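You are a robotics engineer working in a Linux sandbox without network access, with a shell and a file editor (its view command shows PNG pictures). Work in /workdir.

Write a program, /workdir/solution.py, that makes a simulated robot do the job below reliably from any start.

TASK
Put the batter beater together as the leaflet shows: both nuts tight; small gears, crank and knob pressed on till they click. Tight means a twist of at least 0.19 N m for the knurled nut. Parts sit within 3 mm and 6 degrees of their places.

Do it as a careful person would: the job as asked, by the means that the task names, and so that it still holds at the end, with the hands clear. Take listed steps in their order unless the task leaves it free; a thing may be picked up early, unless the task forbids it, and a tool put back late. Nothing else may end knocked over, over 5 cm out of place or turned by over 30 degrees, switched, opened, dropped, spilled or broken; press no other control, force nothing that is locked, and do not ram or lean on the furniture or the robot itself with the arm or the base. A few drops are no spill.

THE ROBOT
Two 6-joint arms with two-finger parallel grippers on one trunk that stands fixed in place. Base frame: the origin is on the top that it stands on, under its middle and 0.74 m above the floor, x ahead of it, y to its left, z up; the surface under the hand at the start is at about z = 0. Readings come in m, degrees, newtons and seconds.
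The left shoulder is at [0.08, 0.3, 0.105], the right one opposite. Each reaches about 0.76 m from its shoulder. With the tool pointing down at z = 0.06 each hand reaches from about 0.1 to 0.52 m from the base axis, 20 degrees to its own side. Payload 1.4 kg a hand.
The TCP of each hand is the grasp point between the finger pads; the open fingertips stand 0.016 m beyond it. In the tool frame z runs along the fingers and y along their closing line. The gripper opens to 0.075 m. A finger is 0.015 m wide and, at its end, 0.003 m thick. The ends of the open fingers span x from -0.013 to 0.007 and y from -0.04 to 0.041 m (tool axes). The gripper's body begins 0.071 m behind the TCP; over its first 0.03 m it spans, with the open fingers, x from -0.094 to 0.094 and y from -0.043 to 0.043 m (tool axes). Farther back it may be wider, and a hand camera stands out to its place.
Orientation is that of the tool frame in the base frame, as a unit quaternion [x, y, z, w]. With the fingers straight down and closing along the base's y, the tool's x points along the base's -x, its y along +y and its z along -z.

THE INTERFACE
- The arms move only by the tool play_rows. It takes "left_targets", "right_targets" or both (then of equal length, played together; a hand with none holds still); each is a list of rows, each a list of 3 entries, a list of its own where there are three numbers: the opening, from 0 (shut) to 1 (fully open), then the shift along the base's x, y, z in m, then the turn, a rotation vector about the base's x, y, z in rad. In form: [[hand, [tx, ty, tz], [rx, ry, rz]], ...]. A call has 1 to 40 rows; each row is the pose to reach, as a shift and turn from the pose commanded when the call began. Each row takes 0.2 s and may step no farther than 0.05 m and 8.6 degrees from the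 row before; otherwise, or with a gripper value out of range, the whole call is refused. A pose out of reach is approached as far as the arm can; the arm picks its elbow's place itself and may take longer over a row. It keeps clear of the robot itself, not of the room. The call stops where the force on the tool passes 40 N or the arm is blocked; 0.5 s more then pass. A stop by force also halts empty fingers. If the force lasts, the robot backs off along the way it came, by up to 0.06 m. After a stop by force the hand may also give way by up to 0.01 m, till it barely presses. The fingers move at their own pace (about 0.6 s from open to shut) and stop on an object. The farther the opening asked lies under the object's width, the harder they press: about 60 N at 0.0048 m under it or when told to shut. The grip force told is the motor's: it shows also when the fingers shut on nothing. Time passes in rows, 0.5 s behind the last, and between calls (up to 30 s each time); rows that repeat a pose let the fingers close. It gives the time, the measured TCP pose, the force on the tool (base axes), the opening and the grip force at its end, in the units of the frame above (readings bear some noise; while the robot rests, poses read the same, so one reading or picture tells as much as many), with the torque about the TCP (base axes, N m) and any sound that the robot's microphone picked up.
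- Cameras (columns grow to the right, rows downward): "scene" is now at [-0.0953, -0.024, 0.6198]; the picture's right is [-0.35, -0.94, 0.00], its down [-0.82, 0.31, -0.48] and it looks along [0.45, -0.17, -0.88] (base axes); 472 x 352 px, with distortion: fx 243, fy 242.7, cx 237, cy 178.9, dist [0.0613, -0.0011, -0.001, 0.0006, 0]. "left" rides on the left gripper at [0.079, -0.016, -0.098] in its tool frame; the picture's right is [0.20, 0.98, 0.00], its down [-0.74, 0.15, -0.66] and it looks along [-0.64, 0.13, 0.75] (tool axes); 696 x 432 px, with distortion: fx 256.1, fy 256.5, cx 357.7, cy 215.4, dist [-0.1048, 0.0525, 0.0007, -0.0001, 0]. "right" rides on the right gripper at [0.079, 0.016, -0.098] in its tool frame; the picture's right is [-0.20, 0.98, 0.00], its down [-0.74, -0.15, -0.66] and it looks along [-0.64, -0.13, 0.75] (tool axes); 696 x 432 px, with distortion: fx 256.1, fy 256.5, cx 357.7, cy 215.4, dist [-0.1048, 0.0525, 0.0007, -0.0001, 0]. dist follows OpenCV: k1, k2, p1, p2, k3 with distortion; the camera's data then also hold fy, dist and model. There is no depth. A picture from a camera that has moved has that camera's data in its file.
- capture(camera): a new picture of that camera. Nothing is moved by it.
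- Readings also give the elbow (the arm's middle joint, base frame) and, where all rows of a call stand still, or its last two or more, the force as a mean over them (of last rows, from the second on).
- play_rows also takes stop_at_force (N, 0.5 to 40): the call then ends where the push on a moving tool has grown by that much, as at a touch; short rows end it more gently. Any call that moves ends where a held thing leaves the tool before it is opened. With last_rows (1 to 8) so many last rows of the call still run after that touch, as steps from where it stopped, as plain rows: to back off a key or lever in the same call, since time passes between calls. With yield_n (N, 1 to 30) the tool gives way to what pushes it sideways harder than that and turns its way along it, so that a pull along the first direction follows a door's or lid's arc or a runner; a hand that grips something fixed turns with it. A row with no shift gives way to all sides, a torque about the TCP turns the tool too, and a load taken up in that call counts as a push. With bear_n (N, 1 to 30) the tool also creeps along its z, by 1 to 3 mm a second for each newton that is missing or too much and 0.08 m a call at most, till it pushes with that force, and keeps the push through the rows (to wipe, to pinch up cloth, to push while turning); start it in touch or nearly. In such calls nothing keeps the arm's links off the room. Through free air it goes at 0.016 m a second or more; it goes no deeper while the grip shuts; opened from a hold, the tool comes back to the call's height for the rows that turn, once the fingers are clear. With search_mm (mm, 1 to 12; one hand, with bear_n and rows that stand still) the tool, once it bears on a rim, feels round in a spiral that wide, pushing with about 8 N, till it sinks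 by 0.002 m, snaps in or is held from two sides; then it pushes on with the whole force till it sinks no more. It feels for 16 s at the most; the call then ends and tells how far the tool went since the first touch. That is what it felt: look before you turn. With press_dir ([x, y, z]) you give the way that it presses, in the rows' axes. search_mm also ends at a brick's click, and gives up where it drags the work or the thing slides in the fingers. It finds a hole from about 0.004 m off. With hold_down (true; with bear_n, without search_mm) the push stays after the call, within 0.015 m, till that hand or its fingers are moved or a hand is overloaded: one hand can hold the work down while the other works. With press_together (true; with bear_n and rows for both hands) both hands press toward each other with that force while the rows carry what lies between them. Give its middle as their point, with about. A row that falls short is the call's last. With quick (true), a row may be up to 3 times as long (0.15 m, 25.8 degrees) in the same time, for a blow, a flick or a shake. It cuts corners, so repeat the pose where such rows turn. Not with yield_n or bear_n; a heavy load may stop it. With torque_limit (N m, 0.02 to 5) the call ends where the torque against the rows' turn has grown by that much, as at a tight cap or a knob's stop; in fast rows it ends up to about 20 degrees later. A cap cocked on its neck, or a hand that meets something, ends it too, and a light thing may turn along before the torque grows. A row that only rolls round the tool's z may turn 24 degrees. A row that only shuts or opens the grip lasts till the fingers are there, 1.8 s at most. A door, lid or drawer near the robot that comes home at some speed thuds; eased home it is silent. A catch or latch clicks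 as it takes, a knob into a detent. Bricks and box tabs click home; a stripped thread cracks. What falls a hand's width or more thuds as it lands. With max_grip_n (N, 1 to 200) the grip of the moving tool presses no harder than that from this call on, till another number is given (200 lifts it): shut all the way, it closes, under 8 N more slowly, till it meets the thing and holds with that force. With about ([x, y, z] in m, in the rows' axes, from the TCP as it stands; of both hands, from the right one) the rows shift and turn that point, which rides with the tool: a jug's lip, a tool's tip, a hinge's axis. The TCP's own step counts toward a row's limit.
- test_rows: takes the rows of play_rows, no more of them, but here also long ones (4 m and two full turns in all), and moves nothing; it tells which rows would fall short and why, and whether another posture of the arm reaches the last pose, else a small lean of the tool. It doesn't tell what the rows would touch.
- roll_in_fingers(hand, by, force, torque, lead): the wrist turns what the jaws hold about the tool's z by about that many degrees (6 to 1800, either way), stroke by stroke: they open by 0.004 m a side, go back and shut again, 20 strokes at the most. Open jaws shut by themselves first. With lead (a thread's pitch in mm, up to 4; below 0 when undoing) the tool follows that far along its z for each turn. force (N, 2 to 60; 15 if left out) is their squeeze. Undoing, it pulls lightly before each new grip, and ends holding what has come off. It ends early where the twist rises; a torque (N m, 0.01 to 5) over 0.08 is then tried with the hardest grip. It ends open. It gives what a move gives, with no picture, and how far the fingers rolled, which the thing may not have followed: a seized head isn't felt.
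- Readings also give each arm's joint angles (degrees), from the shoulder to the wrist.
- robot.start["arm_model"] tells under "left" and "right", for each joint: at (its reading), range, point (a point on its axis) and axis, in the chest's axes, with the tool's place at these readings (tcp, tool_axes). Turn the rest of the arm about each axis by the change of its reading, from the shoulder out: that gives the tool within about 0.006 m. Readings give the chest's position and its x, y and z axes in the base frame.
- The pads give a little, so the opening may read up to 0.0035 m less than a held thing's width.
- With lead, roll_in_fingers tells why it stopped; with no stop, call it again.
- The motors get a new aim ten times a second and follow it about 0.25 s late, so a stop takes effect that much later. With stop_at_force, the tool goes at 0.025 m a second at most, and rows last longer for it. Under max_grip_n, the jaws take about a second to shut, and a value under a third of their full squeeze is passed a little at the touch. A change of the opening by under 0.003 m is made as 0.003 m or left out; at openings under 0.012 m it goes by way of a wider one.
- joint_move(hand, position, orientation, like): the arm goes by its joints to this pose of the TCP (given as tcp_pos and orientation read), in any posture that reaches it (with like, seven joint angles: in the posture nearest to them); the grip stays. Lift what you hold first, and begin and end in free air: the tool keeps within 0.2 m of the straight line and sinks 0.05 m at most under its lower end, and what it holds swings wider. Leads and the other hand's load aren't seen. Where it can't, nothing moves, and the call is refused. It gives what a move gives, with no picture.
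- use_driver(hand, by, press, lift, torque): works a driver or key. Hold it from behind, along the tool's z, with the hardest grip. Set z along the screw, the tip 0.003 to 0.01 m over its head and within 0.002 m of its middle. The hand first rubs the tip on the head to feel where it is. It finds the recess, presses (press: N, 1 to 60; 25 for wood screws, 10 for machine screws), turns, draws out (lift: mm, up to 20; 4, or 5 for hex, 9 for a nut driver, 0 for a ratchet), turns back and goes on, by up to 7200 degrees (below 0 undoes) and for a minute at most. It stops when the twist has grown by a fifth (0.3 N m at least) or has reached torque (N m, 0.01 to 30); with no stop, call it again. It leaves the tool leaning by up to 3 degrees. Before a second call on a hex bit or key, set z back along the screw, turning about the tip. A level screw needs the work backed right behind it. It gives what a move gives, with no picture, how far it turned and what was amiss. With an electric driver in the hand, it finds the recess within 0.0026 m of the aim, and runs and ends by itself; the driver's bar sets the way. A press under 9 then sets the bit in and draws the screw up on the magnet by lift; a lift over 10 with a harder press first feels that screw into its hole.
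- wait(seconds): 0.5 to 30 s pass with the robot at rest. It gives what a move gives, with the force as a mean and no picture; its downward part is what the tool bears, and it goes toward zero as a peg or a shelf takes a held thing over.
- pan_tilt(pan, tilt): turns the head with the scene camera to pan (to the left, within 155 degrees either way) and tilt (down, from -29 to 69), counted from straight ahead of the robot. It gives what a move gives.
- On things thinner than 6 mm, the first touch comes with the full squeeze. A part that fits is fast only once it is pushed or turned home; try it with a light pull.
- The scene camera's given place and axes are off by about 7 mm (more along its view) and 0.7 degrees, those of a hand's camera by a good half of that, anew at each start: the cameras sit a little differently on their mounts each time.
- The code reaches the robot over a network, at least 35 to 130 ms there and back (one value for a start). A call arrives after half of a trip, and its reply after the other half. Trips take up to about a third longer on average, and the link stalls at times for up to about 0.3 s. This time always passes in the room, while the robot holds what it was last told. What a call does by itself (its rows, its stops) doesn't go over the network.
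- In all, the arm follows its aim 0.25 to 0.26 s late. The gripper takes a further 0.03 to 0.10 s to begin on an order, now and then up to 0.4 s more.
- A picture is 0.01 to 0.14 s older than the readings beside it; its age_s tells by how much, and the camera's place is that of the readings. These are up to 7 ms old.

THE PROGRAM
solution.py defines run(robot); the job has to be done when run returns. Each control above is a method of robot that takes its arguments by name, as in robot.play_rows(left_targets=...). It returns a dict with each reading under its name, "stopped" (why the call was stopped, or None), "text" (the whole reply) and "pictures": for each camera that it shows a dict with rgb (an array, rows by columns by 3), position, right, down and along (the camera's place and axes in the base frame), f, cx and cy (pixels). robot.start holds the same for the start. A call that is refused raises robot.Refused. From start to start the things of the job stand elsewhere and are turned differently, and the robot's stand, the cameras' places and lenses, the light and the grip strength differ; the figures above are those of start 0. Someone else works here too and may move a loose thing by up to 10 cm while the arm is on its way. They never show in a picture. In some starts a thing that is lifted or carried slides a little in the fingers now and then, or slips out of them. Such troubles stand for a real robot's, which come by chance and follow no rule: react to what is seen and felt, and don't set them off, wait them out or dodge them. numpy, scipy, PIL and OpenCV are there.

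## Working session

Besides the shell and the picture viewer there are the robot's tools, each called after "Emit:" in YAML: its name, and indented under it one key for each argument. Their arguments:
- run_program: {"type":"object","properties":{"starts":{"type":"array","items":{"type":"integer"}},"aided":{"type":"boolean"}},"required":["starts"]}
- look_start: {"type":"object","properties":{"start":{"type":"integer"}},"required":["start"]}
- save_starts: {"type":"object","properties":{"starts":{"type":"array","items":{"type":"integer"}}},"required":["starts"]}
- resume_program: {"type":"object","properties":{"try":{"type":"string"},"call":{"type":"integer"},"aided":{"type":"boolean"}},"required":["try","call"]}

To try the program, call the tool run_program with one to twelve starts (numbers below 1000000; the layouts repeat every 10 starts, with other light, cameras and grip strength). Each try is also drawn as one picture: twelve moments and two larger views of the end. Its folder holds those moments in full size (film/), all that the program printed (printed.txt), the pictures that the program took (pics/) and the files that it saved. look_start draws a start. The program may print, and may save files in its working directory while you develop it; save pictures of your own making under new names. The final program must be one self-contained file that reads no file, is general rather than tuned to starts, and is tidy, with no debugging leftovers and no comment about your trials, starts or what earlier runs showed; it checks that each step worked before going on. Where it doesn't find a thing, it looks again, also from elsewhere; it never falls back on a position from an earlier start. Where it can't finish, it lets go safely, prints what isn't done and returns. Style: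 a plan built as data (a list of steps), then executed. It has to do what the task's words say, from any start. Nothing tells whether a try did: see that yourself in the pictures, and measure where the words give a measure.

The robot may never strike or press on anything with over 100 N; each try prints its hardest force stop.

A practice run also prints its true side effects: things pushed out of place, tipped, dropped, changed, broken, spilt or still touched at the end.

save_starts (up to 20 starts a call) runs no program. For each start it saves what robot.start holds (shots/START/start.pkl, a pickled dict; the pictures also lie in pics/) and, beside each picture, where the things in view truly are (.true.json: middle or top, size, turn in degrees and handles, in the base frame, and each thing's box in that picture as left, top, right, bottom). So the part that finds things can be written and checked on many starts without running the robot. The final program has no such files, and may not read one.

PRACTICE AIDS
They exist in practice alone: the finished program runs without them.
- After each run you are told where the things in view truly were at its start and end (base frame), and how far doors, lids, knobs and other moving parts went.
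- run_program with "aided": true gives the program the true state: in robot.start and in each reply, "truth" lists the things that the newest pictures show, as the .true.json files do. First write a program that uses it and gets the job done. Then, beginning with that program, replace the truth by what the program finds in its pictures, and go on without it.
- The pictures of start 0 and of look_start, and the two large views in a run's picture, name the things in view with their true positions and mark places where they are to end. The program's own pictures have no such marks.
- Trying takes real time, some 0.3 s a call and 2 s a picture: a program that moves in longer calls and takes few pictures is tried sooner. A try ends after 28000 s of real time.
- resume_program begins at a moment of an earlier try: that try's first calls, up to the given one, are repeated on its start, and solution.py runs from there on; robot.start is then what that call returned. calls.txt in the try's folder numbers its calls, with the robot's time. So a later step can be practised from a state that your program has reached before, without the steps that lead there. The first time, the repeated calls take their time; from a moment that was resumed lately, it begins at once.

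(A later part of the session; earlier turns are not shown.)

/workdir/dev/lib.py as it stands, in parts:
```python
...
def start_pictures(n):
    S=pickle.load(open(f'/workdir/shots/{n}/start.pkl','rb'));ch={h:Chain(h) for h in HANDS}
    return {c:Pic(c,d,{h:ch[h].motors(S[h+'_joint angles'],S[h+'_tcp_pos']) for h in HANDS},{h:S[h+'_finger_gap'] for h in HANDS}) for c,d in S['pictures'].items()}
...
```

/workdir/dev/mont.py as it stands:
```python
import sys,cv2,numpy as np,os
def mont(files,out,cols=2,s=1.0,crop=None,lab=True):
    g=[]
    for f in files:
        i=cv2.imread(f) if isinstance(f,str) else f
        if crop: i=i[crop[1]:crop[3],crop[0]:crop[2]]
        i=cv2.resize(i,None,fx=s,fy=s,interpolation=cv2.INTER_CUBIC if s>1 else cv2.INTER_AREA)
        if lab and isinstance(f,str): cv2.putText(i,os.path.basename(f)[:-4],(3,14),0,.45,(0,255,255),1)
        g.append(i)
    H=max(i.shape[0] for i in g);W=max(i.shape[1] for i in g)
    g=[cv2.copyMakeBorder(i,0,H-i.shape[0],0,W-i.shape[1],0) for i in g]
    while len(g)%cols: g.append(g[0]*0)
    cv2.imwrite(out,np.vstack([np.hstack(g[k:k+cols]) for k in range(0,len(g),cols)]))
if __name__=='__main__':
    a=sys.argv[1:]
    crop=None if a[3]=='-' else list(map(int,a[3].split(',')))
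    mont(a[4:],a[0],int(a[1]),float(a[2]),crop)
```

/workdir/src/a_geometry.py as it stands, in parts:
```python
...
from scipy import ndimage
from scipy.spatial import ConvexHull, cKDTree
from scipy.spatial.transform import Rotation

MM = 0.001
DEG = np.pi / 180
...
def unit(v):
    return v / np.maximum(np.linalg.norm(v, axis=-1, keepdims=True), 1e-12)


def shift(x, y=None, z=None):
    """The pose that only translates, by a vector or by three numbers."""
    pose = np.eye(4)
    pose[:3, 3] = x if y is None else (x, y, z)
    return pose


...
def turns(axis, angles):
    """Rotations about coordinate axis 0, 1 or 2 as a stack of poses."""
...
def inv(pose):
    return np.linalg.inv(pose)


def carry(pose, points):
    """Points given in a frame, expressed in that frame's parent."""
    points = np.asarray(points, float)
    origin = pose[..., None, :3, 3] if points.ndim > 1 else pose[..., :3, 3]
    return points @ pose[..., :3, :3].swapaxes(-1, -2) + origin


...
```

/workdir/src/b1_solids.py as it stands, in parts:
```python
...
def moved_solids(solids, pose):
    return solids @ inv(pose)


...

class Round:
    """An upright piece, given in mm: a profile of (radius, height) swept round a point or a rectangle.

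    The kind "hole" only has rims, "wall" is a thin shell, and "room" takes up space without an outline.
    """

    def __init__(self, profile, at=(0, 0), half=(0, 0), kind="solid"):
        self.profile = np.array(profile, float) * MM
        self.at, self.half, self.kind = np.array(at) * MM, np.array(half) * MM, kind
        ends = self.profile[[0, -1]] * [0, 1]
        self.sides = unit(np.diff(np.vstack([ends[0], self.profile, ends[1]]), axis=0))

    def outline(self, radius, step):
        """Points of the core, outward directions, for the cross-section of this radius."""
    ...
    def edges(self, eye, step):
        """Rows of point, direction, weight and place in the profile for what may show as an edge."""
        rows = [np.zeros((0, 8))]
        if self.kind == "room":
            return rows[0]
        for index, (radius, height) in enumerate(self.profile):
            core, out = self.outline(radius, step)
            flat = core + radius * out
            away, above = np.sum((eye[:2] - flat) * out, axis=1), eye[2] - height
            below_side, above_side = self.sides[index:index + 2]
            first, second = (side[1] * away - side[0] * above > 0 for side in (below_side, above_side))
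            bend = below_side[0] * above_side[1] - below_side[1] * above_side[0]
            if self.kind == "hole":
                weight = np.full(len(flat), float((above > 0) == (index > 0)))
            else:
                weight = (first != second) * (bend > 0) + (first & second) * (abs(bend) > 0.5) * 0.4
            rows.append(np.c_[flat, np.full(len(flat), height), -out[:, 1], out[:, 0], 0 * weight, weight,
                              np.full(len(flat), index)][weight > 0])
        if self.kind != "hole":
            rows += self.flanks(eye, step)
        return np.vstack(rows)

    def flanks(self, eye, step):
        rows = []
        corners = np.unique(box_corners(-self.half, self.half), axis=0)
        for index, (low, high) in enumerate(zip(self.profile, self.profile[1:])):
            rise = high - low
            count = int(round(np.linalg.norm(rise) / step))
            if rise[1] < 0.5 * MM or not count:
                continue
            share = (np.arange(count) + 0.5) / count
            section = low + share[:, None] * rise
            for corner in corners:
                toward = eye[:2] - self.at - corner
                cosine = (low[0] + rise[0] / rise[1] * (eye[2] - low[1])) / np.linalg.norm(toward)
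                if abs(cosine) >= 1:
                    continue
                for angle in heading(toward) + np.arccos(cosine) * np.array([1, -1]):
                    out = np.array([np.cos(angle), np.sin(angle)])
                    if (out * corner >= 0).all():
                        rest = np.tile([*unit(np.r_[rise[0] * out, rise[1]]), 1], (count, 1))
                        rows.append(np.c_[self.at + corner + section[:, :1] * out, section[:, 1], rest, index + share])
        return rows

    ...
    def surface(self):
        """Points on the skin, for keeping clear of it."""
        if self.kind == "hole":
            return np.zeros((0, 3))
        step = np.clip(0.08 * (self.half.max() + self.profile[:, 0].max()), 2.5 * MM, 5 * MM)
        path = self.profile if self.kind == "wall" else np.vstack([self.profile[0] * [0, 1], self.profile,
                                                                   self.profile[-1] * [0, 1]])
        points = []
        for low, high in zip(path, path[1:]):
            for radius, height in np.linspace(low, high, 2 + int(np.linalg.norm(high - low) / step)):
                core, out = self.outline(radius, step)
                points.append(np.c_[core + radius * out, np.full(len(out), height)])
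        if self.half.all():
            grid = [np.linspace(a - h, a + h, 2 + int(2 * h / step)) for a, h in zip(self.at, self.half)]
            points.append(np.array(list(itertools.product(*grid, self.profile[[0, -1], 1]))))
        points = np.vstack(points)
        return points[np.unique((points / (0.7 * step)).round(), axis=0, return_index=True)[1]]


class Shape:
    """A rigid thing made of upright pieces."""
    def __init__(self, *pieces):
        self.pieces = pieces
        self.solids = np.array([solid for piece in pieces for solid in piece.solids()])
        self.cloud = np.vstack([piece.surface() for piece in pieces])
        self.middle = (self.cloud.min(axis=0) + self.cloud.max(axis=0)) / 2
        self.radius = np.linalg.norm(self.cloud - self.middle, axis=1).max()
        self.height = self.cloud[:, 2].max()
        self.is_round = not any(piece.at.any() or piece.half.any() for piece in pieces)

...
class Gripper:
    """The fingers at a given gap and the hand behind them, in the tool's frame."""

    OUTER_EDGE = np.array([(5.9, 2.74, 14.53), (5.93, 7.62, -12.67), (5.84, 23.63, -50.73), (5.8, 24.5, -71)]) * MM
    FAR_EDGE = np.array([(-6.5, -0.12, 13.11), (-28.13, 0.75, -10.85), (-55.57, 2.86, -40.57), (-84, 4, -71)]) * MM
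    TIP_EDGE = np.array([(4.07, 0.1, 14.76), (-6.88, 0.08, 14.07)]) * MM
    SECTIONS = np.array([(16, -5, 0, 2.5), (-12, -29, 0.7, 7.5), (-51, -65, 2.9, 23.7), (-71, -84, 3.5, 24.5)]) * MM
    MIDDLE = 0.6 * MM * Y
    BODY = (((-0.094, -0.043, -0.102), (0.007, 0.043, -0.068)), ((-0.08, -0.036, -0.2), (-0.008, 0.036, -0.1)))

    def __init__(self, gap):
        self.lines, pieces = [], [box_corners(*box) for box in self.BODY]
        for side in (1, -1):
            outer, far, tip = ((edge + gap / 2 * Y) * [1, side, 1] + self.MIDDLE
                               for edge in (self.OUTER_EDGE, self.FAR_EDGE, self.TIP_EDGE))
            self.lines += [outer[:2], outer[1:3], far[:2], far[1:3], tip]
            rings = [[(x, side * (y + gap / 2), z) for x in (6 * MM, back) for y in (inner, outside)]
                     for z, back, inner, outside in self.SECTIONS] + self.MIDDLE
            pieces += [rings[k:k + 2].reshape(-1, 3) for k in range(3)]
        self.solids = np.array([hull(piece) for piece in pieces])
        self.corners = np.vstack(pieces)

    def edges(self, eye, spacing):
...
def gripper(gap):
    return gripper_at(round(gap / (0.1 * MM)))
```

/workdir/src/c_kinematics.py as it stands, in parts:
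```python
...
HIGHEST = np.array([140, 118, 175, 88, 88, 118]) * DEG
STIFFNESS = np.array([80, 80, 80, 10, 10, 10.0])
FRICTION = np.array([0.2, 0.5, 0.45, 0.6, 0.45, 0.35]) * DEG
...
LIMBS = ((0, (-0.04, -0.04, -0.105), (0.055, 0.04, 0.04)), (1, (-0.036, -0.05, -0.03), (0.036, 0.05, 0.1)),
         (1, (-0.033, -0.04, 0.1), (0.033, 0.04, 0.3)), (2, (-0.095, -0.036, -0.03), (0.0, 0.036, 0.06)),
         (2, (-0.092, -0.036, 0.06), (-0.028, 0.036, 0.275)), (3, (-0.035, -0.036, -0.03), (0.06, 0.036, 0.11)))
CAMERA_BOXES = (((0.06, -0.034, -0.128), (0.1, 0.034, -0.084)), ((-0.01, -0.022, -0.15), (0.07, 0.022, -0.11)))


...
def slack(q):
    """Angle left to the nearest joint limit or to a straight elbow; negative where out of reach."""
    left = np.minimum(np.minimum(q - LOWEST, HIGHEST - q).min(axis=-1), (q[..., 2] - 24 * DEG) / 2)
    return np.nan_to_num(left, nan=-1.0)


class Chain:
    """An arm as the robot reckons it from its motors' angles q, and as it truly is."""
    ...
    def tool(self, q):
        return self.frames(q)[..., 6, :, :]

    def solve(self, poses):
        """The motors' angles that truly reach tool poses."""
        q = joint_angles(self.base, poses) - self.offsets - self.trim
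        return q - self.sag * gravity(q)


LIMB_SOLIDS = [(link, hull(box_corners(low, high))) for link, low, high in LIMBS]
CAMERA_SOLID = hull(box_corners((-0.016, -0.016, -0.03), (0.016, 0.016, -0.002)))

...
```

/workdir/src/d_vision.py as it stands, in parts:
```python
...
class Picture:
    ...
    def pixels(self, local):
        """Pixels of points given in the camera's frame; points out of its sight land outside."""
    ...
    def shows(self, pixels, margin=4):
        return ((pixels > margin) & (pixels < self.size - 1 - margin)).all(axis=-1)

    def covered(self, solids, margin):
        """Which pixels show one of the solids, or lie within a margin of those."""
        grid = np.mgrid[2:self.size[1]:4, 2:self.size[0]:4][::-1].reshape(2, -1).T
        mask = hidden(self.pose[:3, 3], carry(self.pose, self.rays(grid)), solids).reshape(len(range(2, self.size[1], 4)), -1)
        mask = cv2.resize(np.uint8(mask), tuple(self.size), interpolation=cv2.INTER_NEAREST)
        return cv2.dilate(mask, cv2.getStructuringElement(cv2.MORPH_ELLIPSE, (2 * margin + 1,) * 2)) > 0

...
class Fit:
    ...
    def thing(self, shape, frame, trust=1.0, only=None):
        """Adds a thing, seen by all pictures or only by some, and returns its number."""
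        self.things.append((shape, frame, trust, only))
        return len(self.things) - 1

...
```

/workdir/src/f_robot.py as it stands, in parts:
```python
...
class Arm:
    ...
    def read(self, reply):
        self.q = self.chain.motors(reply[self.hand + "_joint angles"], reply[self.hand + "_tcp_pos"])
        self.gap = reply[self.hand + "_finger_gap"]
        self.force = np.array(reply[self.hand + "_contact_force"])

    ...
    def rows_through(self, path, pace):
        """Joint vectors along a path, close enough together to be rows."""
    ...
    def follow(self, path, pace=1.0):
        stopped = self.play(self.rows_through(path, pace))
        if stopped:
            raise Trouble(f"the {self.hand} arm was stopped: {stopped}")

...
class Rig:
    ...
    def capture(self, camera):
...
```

```bash
cd /workdir && python3 - <<'EOF'
p='/workdir/src/b1_solids.py';s=open(p).read()
s=s.replace('''takes up space without an outline.
''','''takes up space without an outline.
    Corners of the profile that are named in unseen make no edge in a picture.
''').replace('''kind="solid"):
        self.profile = np.array(profile, float) * MM
''','''kind="solid", unseen=()):
        self.profile, self.unseen = np.array(profile, float) * MM, unseen
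''').replace('''        for index, (radius, height) in enumerate(self.profile):
''','''        for index, (radius, height) in enumerate(self.profile):
            if index in self.unseen:
                continue
''').replace("if rise[1] < 0.5 * MM or not count:","if rise[1] < 0.5 * MM or not count or {index, index + 1} <= set(self.unseen):")
s=s.replace('''class Round:''','''def fill(low, high):
    """Spheres, as rows of middle and radius, that about fill a box."""
    low, high = np.array(low), np.array(high)
    radius = (high - low).min() / 2
    counts = 1 + np.ceil((high - low - 2 * radius) / (1.4 * radius) - 0.01).astype(int)
    grid = [np.linspace(a + radius, b - radius, count) for a, b, count in zip(low, high, counts)]
    return np.array([(*middle, 1.15 * radius) for middle in itertools.product(*grid)])


class Round:''')
s=s.replace('''        self.corners = np.vstack(pieces)
''','''        self.spheres = np.vstack([fill(*box) for box in self.BODY + self.CAMERA] + [self.finger(gap, side) for side in (1, -1)])

    def finger(self, gap, side):
        spheres = []
        for z in np.array([14.6, 12, 8.7, 4.7, 0, -5.5, -12, -19, -27, -37, -49, -62]) * MM:
            back, inner, outer = (np.interp(-z, -self.SECTIONS[:, 0], column) for column in self.SECTIONS.T[1:])
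            spheres.append(fill((back, gap / 2 + inner, z - (outer - inner) / 2), (6 * MM, gap / 2 + outer, z + (outer - inner) / 2)))
        return np.vstack(spheres) * [1, side, 1, 1] + np.r_[self.MIDDLE, 0]
''').replace('''(-0.008, 0.036, -0.1)))
''','''(-0.008, 0.036, -0.1)))
    CAMERA = (((0.062, -0.034, -0.126), (0.098, 0.034, -0.086)), ((-0.01, -0.02, -0.15), (0.07, 0.02, -0.11)))
''')
open(p,'w').write(s)
p='/workdir/src/c_kinematics.py';s=open(p).read()
s=s.replace('''CAMERA_BOXES = (((0.06, -0.034, -0.128), (0.1, 0.034, -0.084)), ((-0.01, -0.022, -0.15), (0.07, 0.022, -0.11)))
''','')
s=s.replace("CAMERA_SOLID = hull","LIMB_SPHERES = [(link, fill(low, high)) for link, low, high in LIMBS]\nCAMERA_SOLID = hull")
s+='''

def arm_spheres(chain, q, gap):
    """Middles and radii of spheres that cover an arm, and the link that each belongs to."""
    frames = chain.frames(q)
    groups = LIMB_SPHERES + [(6, gripper(gap).spheres)]
    middles = np.concatenate([carry(frames[..., link, :, :], spheres[:, :3]) for link, spheres in groups], axis=-2)
    return (middles, np.concatenate([spheres[:, 3] for _, spheres in groups]),
            np.concatenate([np.full(len(spheres), link) for link, spheres in groups]))
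'''
open(p,'w').write(s)
EOF
cat > src/b2_shapes.py <<'EOF'


def rod(radius, low, high, tip=0.0, **how):
    """A cylinder, with a chamfer of the given height at its top."""
    top = [(radius, high - tip), (radius - min(tip, 1.4), high)] if tip else [(radius, high)]
    return Round([(radius, low)] + top, **how)


def hole(radius, low, high, at=(0, 0), unseen=()):
    return Round([(radius, low), (radius, high)], at, kind="hole", unseen=unseen)


def plate(length, width, corner, low, high, at=(0, 0), **how):
    return rod(corner, low, high, at=at, half=(length / 2 - corner, width / 2 - corner), **how)


POSTS = ((92.2, 0), (-92.2, 0))
SHAFTS = ((32.5, 0), (-32.5, 0))
CRANK_PIN = (58, 0)
SHAPES = {
    "stand": Shape(plate(229.7, 134.4, 30, 3, 14.5),
                   *(Round([(5.8, 14.5), (5.8, 110.7), (4.8, 111.7), (2.85, 111.7), (2.85, 162.3), (1.6, 164.3)], at)
                     for at in POSTS)),
    "pot": Shape(Round([(67.3, 0), (67.3, 83), (66.9, 84.3)], kind="wall", unseen=(1,)),
                 *(rod(2.45, 3, 59, 2.5, at=at) for at in SHAFTS),
                 *(plate(46, 27.9, 7, 67.7, 81, (side * 84.7, 0)) for side in (1, -1)),
                 *(hole(6.4, 67.7, 81, at) for at in POSTS)),
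    "beater": Shape(Round([(5.85, 0), (5.85, 90), (4.9, 91), (2.9, 91), (2.9, 111.2), (1.5, 113.7)]),
                    Round([(12, 1), (21, 15), (21, 42), (10, 60)], kind="room")),
    "bridge": Shape(plate(212, 44, 12.3, 0, 8), rod(3.7, 8, 22.5, 2),
                    *(hole(3.15, 0, 8, at) for at in POSTS), *(hole(3, 0, 8, at) for at in SHAFTS)),
    "small gear": Shape(rod(7.4, 7, 18.3, 0.6, unseen=(0,)), rod(12, 0, 8, kind="room")),
    "drive gear": Shape(Round([(18.8, 0), (18.8, 7.4), (8.9, 7.4), (8.9, 34.3), (7.4, 35.8), (3.95, 35.8), (3.95, 44), (3, 45)],
                              unseen=(0,)), rod(22.5, 0, 7.4, kind="room")),
    "sleeve": Shape(rod(7.6, 0, 20.8), hole(4.1, 0, 20.8)),
    "cover": Shape(plate(212, 50, 12.7, 0, 7.4), hole(9, 0, 7.4), *(hole(3.65, 0, 7.4, at) for at in POSTS)),
    "nut": Shape(rod(12.15, 0, 11.7, 0.8), hole(3.1, 0, 11.7)),
    "crank": Shape(rod(10.7, 0, 13.3), plate(62, 14, 6, 0, 11.1, (35, 0)), rod(2.9, 11.1, 29.8, 1, at=CRANK_PIN),
                   hole(4.3, 0, 9, unseen=(1,))),
    "knob": Shape(Round([(9.1, 0), (8.6, 19.6), (11.2, 23), (12.7, 29), (12, 34), (8.1, 37.8), (3, 39)]),
                  hole(3.5, 0, 18, unseen=(1,))),
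    "board": Shape(plate(279.6, 210, 1, 0, 7.7)),
}
EOF
cat > /tmp/t.py <<'EOF'
exec(open('/workdir/dev/lib.py').read())
c=Chain('right');m,r,l=arm_spheres(c,np.zeros((3,6)),.04);print(m.shape,np.bincount(l))
# survey poses: random search for coverage and joint variety
rng=np.random.default_rng(0)
P=start_pictures(0)
gx,gy=np.mgrid[.06:.66:.04,-.68:.62:.04];G=np.c_[gx.ravel(),gy.ravel(),0*gx.ravel()+.02]
imp=np.where((G[:,1]<.35),1,.4)*np.where(np.hypot(G[:,0]-.06,abs(G[:,1])-.3)<.08,0,1)
c=Chain('right');N=60000
q=rng.uniform([-75,-45,30,-20,-60,-112],[75,50,130,85,60,112],(N,6))*DEG
m,r,l=arm_spheres(c,q,.075);low=(m[...,2]-r)[:,l>=3].min(1);far=(m[...,0]+r).max(1);near=(m[...,0]-r)[:,l==6].min(1);side=(m[...,1]+r).max(1)
T=c.tool(q)@c.mount
ok=(low>.2)&(far<.53)&(near>.04)&(side<.12)&(T[:,2,3]<.42)&(T[:,2,2]<-.45)
q,T=q[ok][:2500],T[ok][:2500];print(len(q))
pic=P['right'];pic.pose=c.tool(pic.joints['right'])@c.mount;mask=pic.covered(moved_solids(gripper(.075).solids,c.tool(pic.joints['right'])),6)
def seen(T,pts):
    px=pic.pixels(carry(inv(T),pts));ok=pic.shows(px,15);p=px.clip(0,[695,431]).astype(int);return ok&~mask[p[...,1],p[...,0]]
d=G-T[:,None,:3,3];dist=np.linalg.norm(d,axis=2);V=seen(T,G)*np.minimum(1,(.33/dist)**2)
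A=V[...,None]*unit(d)[...,:2]
idx=np.arange(len(G)).reshape(gx.shape)
Gm=G*[1,-1,1];mir=cKDTree(G).query(Gm)[1]
leaf=np.array([[.66,y,z] for y in(-.3,-.15,0,.15) for z in(.05,.2)]);LF=seen(T,leaf).mean(1)
def score(I):
    v=V[I].sum(0);v=v+v[mir];a=A[I].sum(0);a=a+a[mir]*[1,-1]
    cov=(imp*np.log(.15+v-.85*np.linalg.norm(a,axis=1))).sum()/imp.sum()
    Q=q[I];var=np.log(np.linalg.det(np.cov(Q.T)+.003*np.eye(6)))
    return cov+.035*var+.25*np.sqrt(LF[I].mean()),cov,var
I=rng.choice(len(q),10);best=score(I)
for it in range(30000):
    J=I.copy();J[rng.integers(10)]=rng.integers(len(q));s=score(J)
    if s[0]>best[0]-.002*(1-it/30000)*rng.random():I,best=J,s
print(best)
import itertools
Q=q[I];D=np.abs((Q[:,None]-Q)*[1,1,1,1,1,1]).max(2);o=[int(np.argmin(Q[:,0]))]
def length(o):return sum(D[a,b] for a,b in zip(o,o[1:]))+2*Q[o[-1],0]*0+Q[o[-1],0]+.5*abs(Q[o[0],0])
o=list(range(10))
for it in range(40000):
    a,b=sorted(rng.integers(0,11,2));n=o[:a]+o[a:b][::-1]+o[b:]
    if length(n)<length(o)+.3*(1-it/30000)*rng.random():o=n
print([tuple(int(x) for x in np.round(Q[k]/DEG)) for k in o]);print(T[I][o][:,:3,3],LF[I][o])
v=V[I].sum(0);print((v+v[mir]).reshape(gx.shape)[::2,:18:2].round(1))
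EOF
python3 /tmp/t.py
```

```text
(3, 219, 3) [  6  14  14   6   0   0 179]
1042
(np.float64(0.7800387249410308), np.float64(0.9523070263395789), np.float64(-9.071576482323605))
[(45, 31, 60, 80, 57, -108), (72, -40, 129, 83, 54, -99), (41, 6, 77, 76, 2, -107), (-51, -18, 97, 74, 20, -81), (61, 3, 66, 83, -5, 95), (4, -22, 126, 17, -59, 107), (-50, 35, 55, 66, -51, 108), (-28, 14, 78, 85, -60, 76), (-62, 0, 100, 71, -48, 101), (-67, -23, 106, 84, -19, 111)]
[[ 0.45  -0.083  0.373]
 [ 0.213 -0.243  0.355]
 [ 0.408 -0.165  0.334]
 [ 0.069 -0.522  0.358]
 [ 0.106  0.048  0.408]
 [ 0.262 -0.167  0.383]
 [ 0.464 -0.589  0.367]
 [ 0.397 -0.34   0.408]
 [ 0.323 -0.515  0.36 ]
 [ 0.267 -0.466  0.349]] [0.75  0.375 0.125 0.    0.25  0.75  0.375 0.75  0.    0.   ]
[[0.  0.9 1.8 2.4 0.2 1.5 2.1 2.8 2.8]
 [1.4 0.9 2.3 2.9 1.8 3.7 3.6 4.7 4.5]
 [1.4 2.1 3.4 4.4 3.1 5.2 6.7 5.9 4.9]
 [1.3 1.9 3.  3.2 3.4 4.5 5.9 4.9 5.1]
 [1.8 1.2 3.3 3.3 4.7 3.8 5.  6.4 5.2]
 [2.4 3.  3.4 2.8 4.  4.5 5.2 6.9 7. ]
 [1.6 2.6 2.7 3.  3.6 4.1 5.1 5.  5.6]
 [1.1 2.6 2.3 2.1 2.6 3.2 4.3 4.7 4.5]]
```

```bash
cd /workdir && cat > src/g_room.py <<'EOF'


# ---------------------------------------------------------------- the room, and keeping clear of it

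MAST = np.array([(-0.1, 0, z, 0.05) for z in np.arange(0, 0.7, 0.04)])
ARMS_APART = 0.03
PASSING = 0.025


class Thing:
    """A thing in the room: lying loose, held in a hand, or in its place in the beater."""

    def __init__(self, kind, pose):
        self.kind, self.shape, self.pose = kind, SHAPES[kind], pose
        self.grip, self.fitted = None, False

    @property
    def middle(self):
        return carry(self.pose, self.shape.middle)

    @property
    def cloud(self):
        return carry(self.pose, self.shape.cloud)


class Room:
    """What is known to stand on the table. Until it is surveyed, all of its height counts as taken."""

    def __init__(self, rig):
        self.rig, self.things, self.clutter = rig, [], np.zeros((0, 3))
        self.level, self.far_side = 0.175, 0.57

    def first(self, kind):
        return next((thing for thing in self.things if thing.kind == kind), None)

    def floor(self, points):
        """Height of the table or the parts board under some points."""
        heights = np.full(points.shape[:-1], self.level, float)
        board = self.first("board")
        if board:
            inside = np.abs(carry(inv(board.pose), points)[..., :2]) < board.shape.cloud[:, :2].max(axis=0)
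            heights[inside.all(axis=-1)] = board.shape.pieces[0].profile[-1, 1]
        return heights

    def space(self, arm, without=(), besides=None, alone=False):
        """The free space for an arm, leaving out some things and adding some points."""
        clouds = [thing.cloud for thing in self.things if thing.grip is None and thing not in without]
        clouds += [self.clutter, [(9, 9, 9)]] + ([] if besides is None else [besides])
        other = self.rig.other(arm)
        return Space(self, arm, np.vstack(clouds), None if alone else bulk(other, other.q))


def bulk(arm, q):
    """Coarse spheres, as rows of middle and radius, round an arm and what it holds."""
    middles, radii, _ = arm_spheres(arm.chain, q, arm.gap)
    spheres = np.c_[middles, radii][(radii > 13 * MM) | (np.arange(len(radii)) % 4 == 0)]
    if arm.load:
        points = carry(arm.chain.tool(q) @ arm.load.grip, arm.load.shape.sparse[::4])
        spheres = np.vstack([spheres, np.c_[points, np.full(len(points), -0.6 * ARMS_APART)]])
    return spheres


class Space:
    """Tells how far an arm stays from everything else, and finds it a way."""

    def __init__(self, room, arm, cloud, other):
        self.room, self.arm, self.tree = room, arm, cKDTree(cloud)
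        self.robot = MAST if other is None else np.vstack([MAST, other])

    def distance(self, points):
        """From points to the nearest thing or the floor, up to a few centimetres."""
        nearest = self.tree.query(points, distance_upper_bound=0.08)[0]
        return np.minimum(nearest, np.minimum(points[..., 2] - self.room.floor(points), self.room.far_side - points[..., 0]))

    def clearance(self, q, gap=None, load=None):
        """Room left round the arm for each joint vector, also round a load given as points in the tool's frame."""
        result = np.full(len(q), -1.0)
        reached = slack(q) > 0
        if not reached.any():
            return result
        middles, radii, links = arm_spheres(self.arm.chain, q[reached], self.arm.gap if gap is None else gap)
        outer, inner = links > 1, links == 1
        least = np.minimum((self.distance(middles[:, outer]) - radii[outer]).min(axis=1),
                           (self.tree.query(middles[:, inner], distance_upper_bound=0.08)[0] - radii[inner]).min(axis=1))
        coarse = (radii > 13 * MM) | (np.arange(len(radii)) % 4 == 0)
        hand, trunk = coarse & (links == 6), links < 2
        apart = cdist(middles[:, coarse].reshape(-1, 3), self.robot[:, :3]) - self.robot[:, 3]
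        least = np.minimum(least, (apart.min(axis=1).reshape(len(least), -1) - radii[coarse]).min(axis=1) - ARMS_APART)
        folded = np.linalg.norm(middles[:, hand, None] - middles[:, None, trunk], axis=-1) - radii[hand, None] - radii[trunk]
        least = np.minimum(least, folded.min(axis=(1, 2)))
        if load is not None:
            points = carry(self.arm.chain.tool(q[reached]), load)
            near_robot = np.vstack([self.robot, np.c_[middles[0], radii][links == 0]])
            apart = cdist(points[:, ::4].reshape(-1, 3), near_robot[:, :3]) - near_robot[:, 3]
            least = np.minimum(least, np.minimum(self.distance(points).min(axis=1), apart.reshape(len(least), -1).min(axis=1)))
        result[reached] = np.minimum(least, 0.04)
        return result

    def way(self, goal, rng):
        """Joint vectors that lead from where the arm is to a goal, passing things at a safe distance."""
        arm = self.arm
        load = carry(arm.load.grip, arm.load.shape.sparse) if arm.load else None
        ends = np.array([arm.q, goal])
        tips, snug = arm.chain.tool(ends)[:, :3, 3], self.clearance(ends, load=load) - 3 * MM

        def spare(q):
            away = cdist(arm.chain.tool(q)[:, :3, 3], tips)
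            return self.clearance(q, load=load) - np.minimum((snug + 0.15 * away).min(axis=1), PASSING)

        def passable(start, end):
            count = 3 + int(np.abs(end - start) @ REACHES / 0.015)
            line = np.linspace(start, end, count)[1:-1]
            return all((spare(line[first::4]) >= 0).all() for first in range(min(4, len(line))))

        if passable(*ends):
            return [goal]
        raised = [q + np.array([0, -back, 0, -tip, 0, 0]) * DEG for q in ends for back in (6, 14, 25, 40) for tip in (0, 25)]
        around = np.array(raised)[rng.integers(len(raised), size=150)]
        blend = rng.random((150, 6)) * (rng.random((150, 6)) < 0.5)
        around += blend * (around[::-1] - around) + rng.standard_normal((150, 6)) * np.array([12, 12, 15, 15, 15, 20]) * DEG
        nodes = np.vstack([raised, around])
        nodes = np.vstack([ends, nodes[spare(nodes) > 3 * MM][:70]])
        costs = cdist(nodes * (REACHES + 0.1), nodes * (REACHES + 0.1)) + 0.03
        costs[0, 1], proven = np.inf, set()
        for _ in range(400):
            lengths, before = dijkstra(costs, indices=0, return_predecessors=True)
            if np.isinf(lengths[1]):
                break
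            route = [1]
            while route[0]:
                route.insert(0, before[route[0]])
            for leg in set(zip(route, route[1:])) - proven:
                if not passable(*nodes[list(leg)]):
                    costs[leg] = np.inf
                    break
                proven.add(leg)
            else:
                return list(nodes[route[1:]])
        return None
EOF
python3 - <<'EOF'
p='/workdir/src/a_geometry.py';s=open(p).read()
s=s.replace("from scipy.spatial import ConvexHull, cKDTree\n","from scipy.sparse.csgraph import dijkstra\nfrom scipy.spatial import ConvexHull, cKDTree\nfrom scipy.spatial.distance import cdist\n");open(p,'w').write(s)
p='/workdir/src/c_kinematics.py';s=open(p).read()
s=s.replace("STIFFNESS =","REACHES = np.array([0.45, 0.45, 0.4, 0.25, 0.18, 0.12])\nSTIFFNESS =");open(p,'w').write(s)
p='/workdir/src/b1_solids.py';s=open(p).read()
s=s.replace('''        self.height = self''','''        self.sparse = thinned(self.cloud, np.clip(0.1 * self.radius, 3 * MM, 12 * MM))
        self.height = self''')
s=s.replace('''        points = np.vstack(points)
        return points[np.unique((points / (0.7 * step)).round(), axis=0, return_index=True)[1]]
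''','''        return thinned(np.vstack(points), 0.7 * step)
''').replace('''def fill(low''','''def thinned(points, cell):
    """One of the points for each cell of a grid."""
    return points[np.unique((points / cell).round(), axis=0, return_index=True)[1]]


def fill(low''');open(p,'w').write(s)
EOF
cat > dev/build.sh <<'EOF'
#!/bin/bash
# build.sh [extra dev files...] -> solution.py
cd /workdir; cat src/*.py "$@" > solution.py; python3 -m py_compile solution.py
EOF
chmod +x dev/build.sh
cat > dev/ex6.py <<'EOF'

import pickle,time
SURVEY = np.array([(45, 31, 60, 80, 57, -108), (72, -40, 129, 83, 54, -99), (41, 6, 77, 76, 2, -107), (-51, -18, 97, 74, 20, -81), (61, 3, 66, 83, -5, 95), (4, -22, 126, 17, -59, 107), (-50, 35, 55, 66, -51, 108), (-28, 14, 78, 85, -60, 76), (-62, 0, 100, 71, -48, 101), (-67, -23, 106, 84, -19, 111)])*DEG
PARKED=np.array([-60,-35,105,75,0,0])*DEG
def mirrored(arm,q): return q*[-arm.chain.side,1,1,1,-arm.chain.side,-arm.chain.side]
def run(robot):
    rig=Rig(robot);room=Room(rig);rng=np.random.default_rng(0);P=[];T={}
    call=rig.call
    def spy(c,**a):
        r=call(c,**a)
        for t in r.get('truth') or []:
            if 'centre' in t:T[t['name'],tuple(np.round(t['centre'],2))]=t
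        return r
    rig.call=spy
    def go(arm,q):
        w=room.space(arm).way(q,rng)
        if w is None: print('noway',arm.hand,(q/DEG).round());return False
        arm.follow(w);return True
    for arm in rig.arms.values(): arm.follow([arm.q+np.array([0,-28,0,0,0,0])*DEG])
    for arm in rig.arms.values(): go(arm,mirrored(arm,PARKED))
    for arm in rig.arms.values():
        for k,q in enumerate(SURVEY):
            if go(arm,mirrored(arm,q)):P.append(rig.capture(arm.hand))
            if k==1:
                rig.call('pan_tilt',pan=-28*arm.chain.side,tilt=58)
        go(arm,mirrored(arm,PARKED))
        P.append(rig.capture('scene'))
    rig.call('pan_tilt',pan=0,tilt=55);P.append(rig.capture('scene'))
    pickle.dump(([p.__dict__ for p in P],list(T.values())),open('survey.pkl','wb'))
    if abs(robot.start['left_tcp_pos'][0]-.3986)<.001:
        L,R=rig.arms['left'],rig.arms['right']
        def pose(p,yaw,pitch): return shift(p)@turns(2,yaw*DEG)@turns(1,(180-pitch)*DEG)
        go(R,R.chain.solve(pose([.3,-.05,.25],50,40)))
        for yaw,off in((-50,[0,0,0]),(-20,[.0,0,.06]),(-70,[.08,0,0]),(-70,[-.08,0,0.02])):
            go(L,L.chain.solve(pose(np.array([.3,.2,.27])+off,yaw,50)))
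            rows=[[1,[0,-.01*k,0],[0,0,0]] for k in range(1,31)]
            r=robot.test_rows(left_targets=rows);print({k:v for k,v in r.items() if k!='pictures'})
            qs=L.chain.solve(np.array([shift(0,-.01*k,0)@L.tool for k in range(1,31)]))
            m,ra,_=arm_spheres(L.chain,qs,L.gap);m2,r2,_=arm_spheres(R.chain,R.q,R.gap)
            print([int(1e3*(cdist(a,m2)-ra[:,None]-r2).min()) for a in np.nan_to_num(m)])
EOF
dev/build.sh dev/ex6.py && cat > /tmp/t.py <<'EOF'
exec(open('/workdir/dev/lib.py').read())
exec(open('/workdir/dev/ex6.py').read())
class R0:pass
rng=np.random.default_rng(0)
for n in range(10):
    r=R0();r.start=pickle.load(open(f'shots/{n}/start.pkl','rb'));rig=Rig(r);room=Room(rig);t=time.time();out=[]
    for arm in rig.arms.values():
        q0=arm.q;arm.q=arm.q+np.array([0,-28,0,0,0,0])*DEG;out.append((arm.chain.tool(q0)[:3,3].round(2),arm.tool[:3,3].round(2),room.space(arm).clearance(arm.q[None]).round(3)))
    for arm in rig.arms.values():
        w=room.space(arm).way(mirrored(arm,PARKED),rng);out.append(w and len(w));arm.q=mirrored(arm,PARKED)
    if n==0:
      for arm in rig.arms.values():
        for q in list(SURVEY)+[PARKED]:
            w=room.space(arm).way(mirrored(arm,q),rng);arm.aim=arm.q;out.append(w and (len(w),len(arm.rows_through(w,1))));arm.q=mirrored(arm,q)
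      print(arm.tool,room.space(arm).clearance(arm.q[None]))
    print(n,out,round(time.time()-t,1))
EOF
python3 /tmp/t.py
```

```text
[[-0.412  0.866  0.283  0.149]
 [ 0.714  0.5   -0.49  -0.455]
 [-0.566  0.    -0.825  0.237]
 [ 0.     0.     0.     1.   ]] [0.04]
0 [(array([0.4 , 0.29, 0.11]), array([0.36, 0.3 , 0.26]), array([0.04])), (array([ 0.19, -0.63,  0.11]), array([ 0.17, -0.59,  0.27]), array([0.04])), 1, 1, (1, 26), (1, 8), (1, 7), (1, 16), (1, 18), (1, 9), (2, 14), (1, 7), (1, 7), (1, 5), (2, 17), (1, 26), (1, 8), (1, 7), (1, 16), (1, 18), (1, 9), (2, 13), (1, 7), (1, 7), (1, 5), (2, 17)] 0.5
1 [(array([0.4 , 0.29, 0.11]), array([0.36, 0.3 , 0.26]), array([0.04])), (array([ 0.18, -0.53,  0.12]), array([ 0.16, -0.5 ,  0.23]), array([0.022])), 1, 1] 0.0
2 [(array([0.4 , 0.29, 0.11]), array([0.35, 0.3 , 0.26]), array([0.04])), (array([ 0.19, -0.63,  0.11]), array([ 0.17, -0.59,  0.27]), array([0.04])), 1, 1] 0.0
3 [(array([0.4 , 0.29, 0.11]), array([0.36, 0.29, 0.26]), array([0.04])), (array([ 0.4 , -0.29,  0.12]), array([ 0.35, -0.29,  0.27]), array([0.04])), 1, 1] 0.0
4 [(array([0.4 , 0.29, 0.11]), array([0.36, 0.29, 0.26]), array([0.04])), (array([ 0.39, -0.29,  0.12]), array([ 0.35, -0.3 ,  0.27]), array([0.04])), 1, 1] 0.0
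5 [(array([0.39, 0.29, 0.11]), array([0.35, 0.29, 0.26]), array([0.04])), (array([ 0.4 , -0.3 ,  0.12]), array([ 0.35, -0.3 ,  0.27]), array([0.04])), 1, 1] 0.0
6 [(array([0.4 , 0.29, 0.11]), array([0.35, 0.29, 0.26]), array([0.04])), (array([ 0.39, -0.22,  0.12]), array([ 0.34, -0.23,  0.27]), array([0.04])), 1, 1] 0.0
7 [(array([0.39, 0.3 , 0.12]), array([0.35, 0.3 , 0.27]), array([0.04])), (array([ 0.4 , -0.29,  0.12]), array([ 0.35, -0.3 ,  0.27]), array([0.04])), 1, 1] 0.0
8 [(array([0.39, 0.3 , 0.12]), array([0.35, 0.3 , 0.26]), array([0.04])), (array([ 0.4 , -0.29,  0.12]), array([ 0.35, -0.29,  0.27]), array([0.04])), 1, 1] 0.0
9 [(array([0.4 , 0.3 , 0.13]), array([0.35, 0.3 , 0.27]), array([0.04])), (array([ 0.39, -0.29,  0.12]), array([ 0.35, -0.3 ,  0.27]), array([0.04])), 1, 1] 0.0
```

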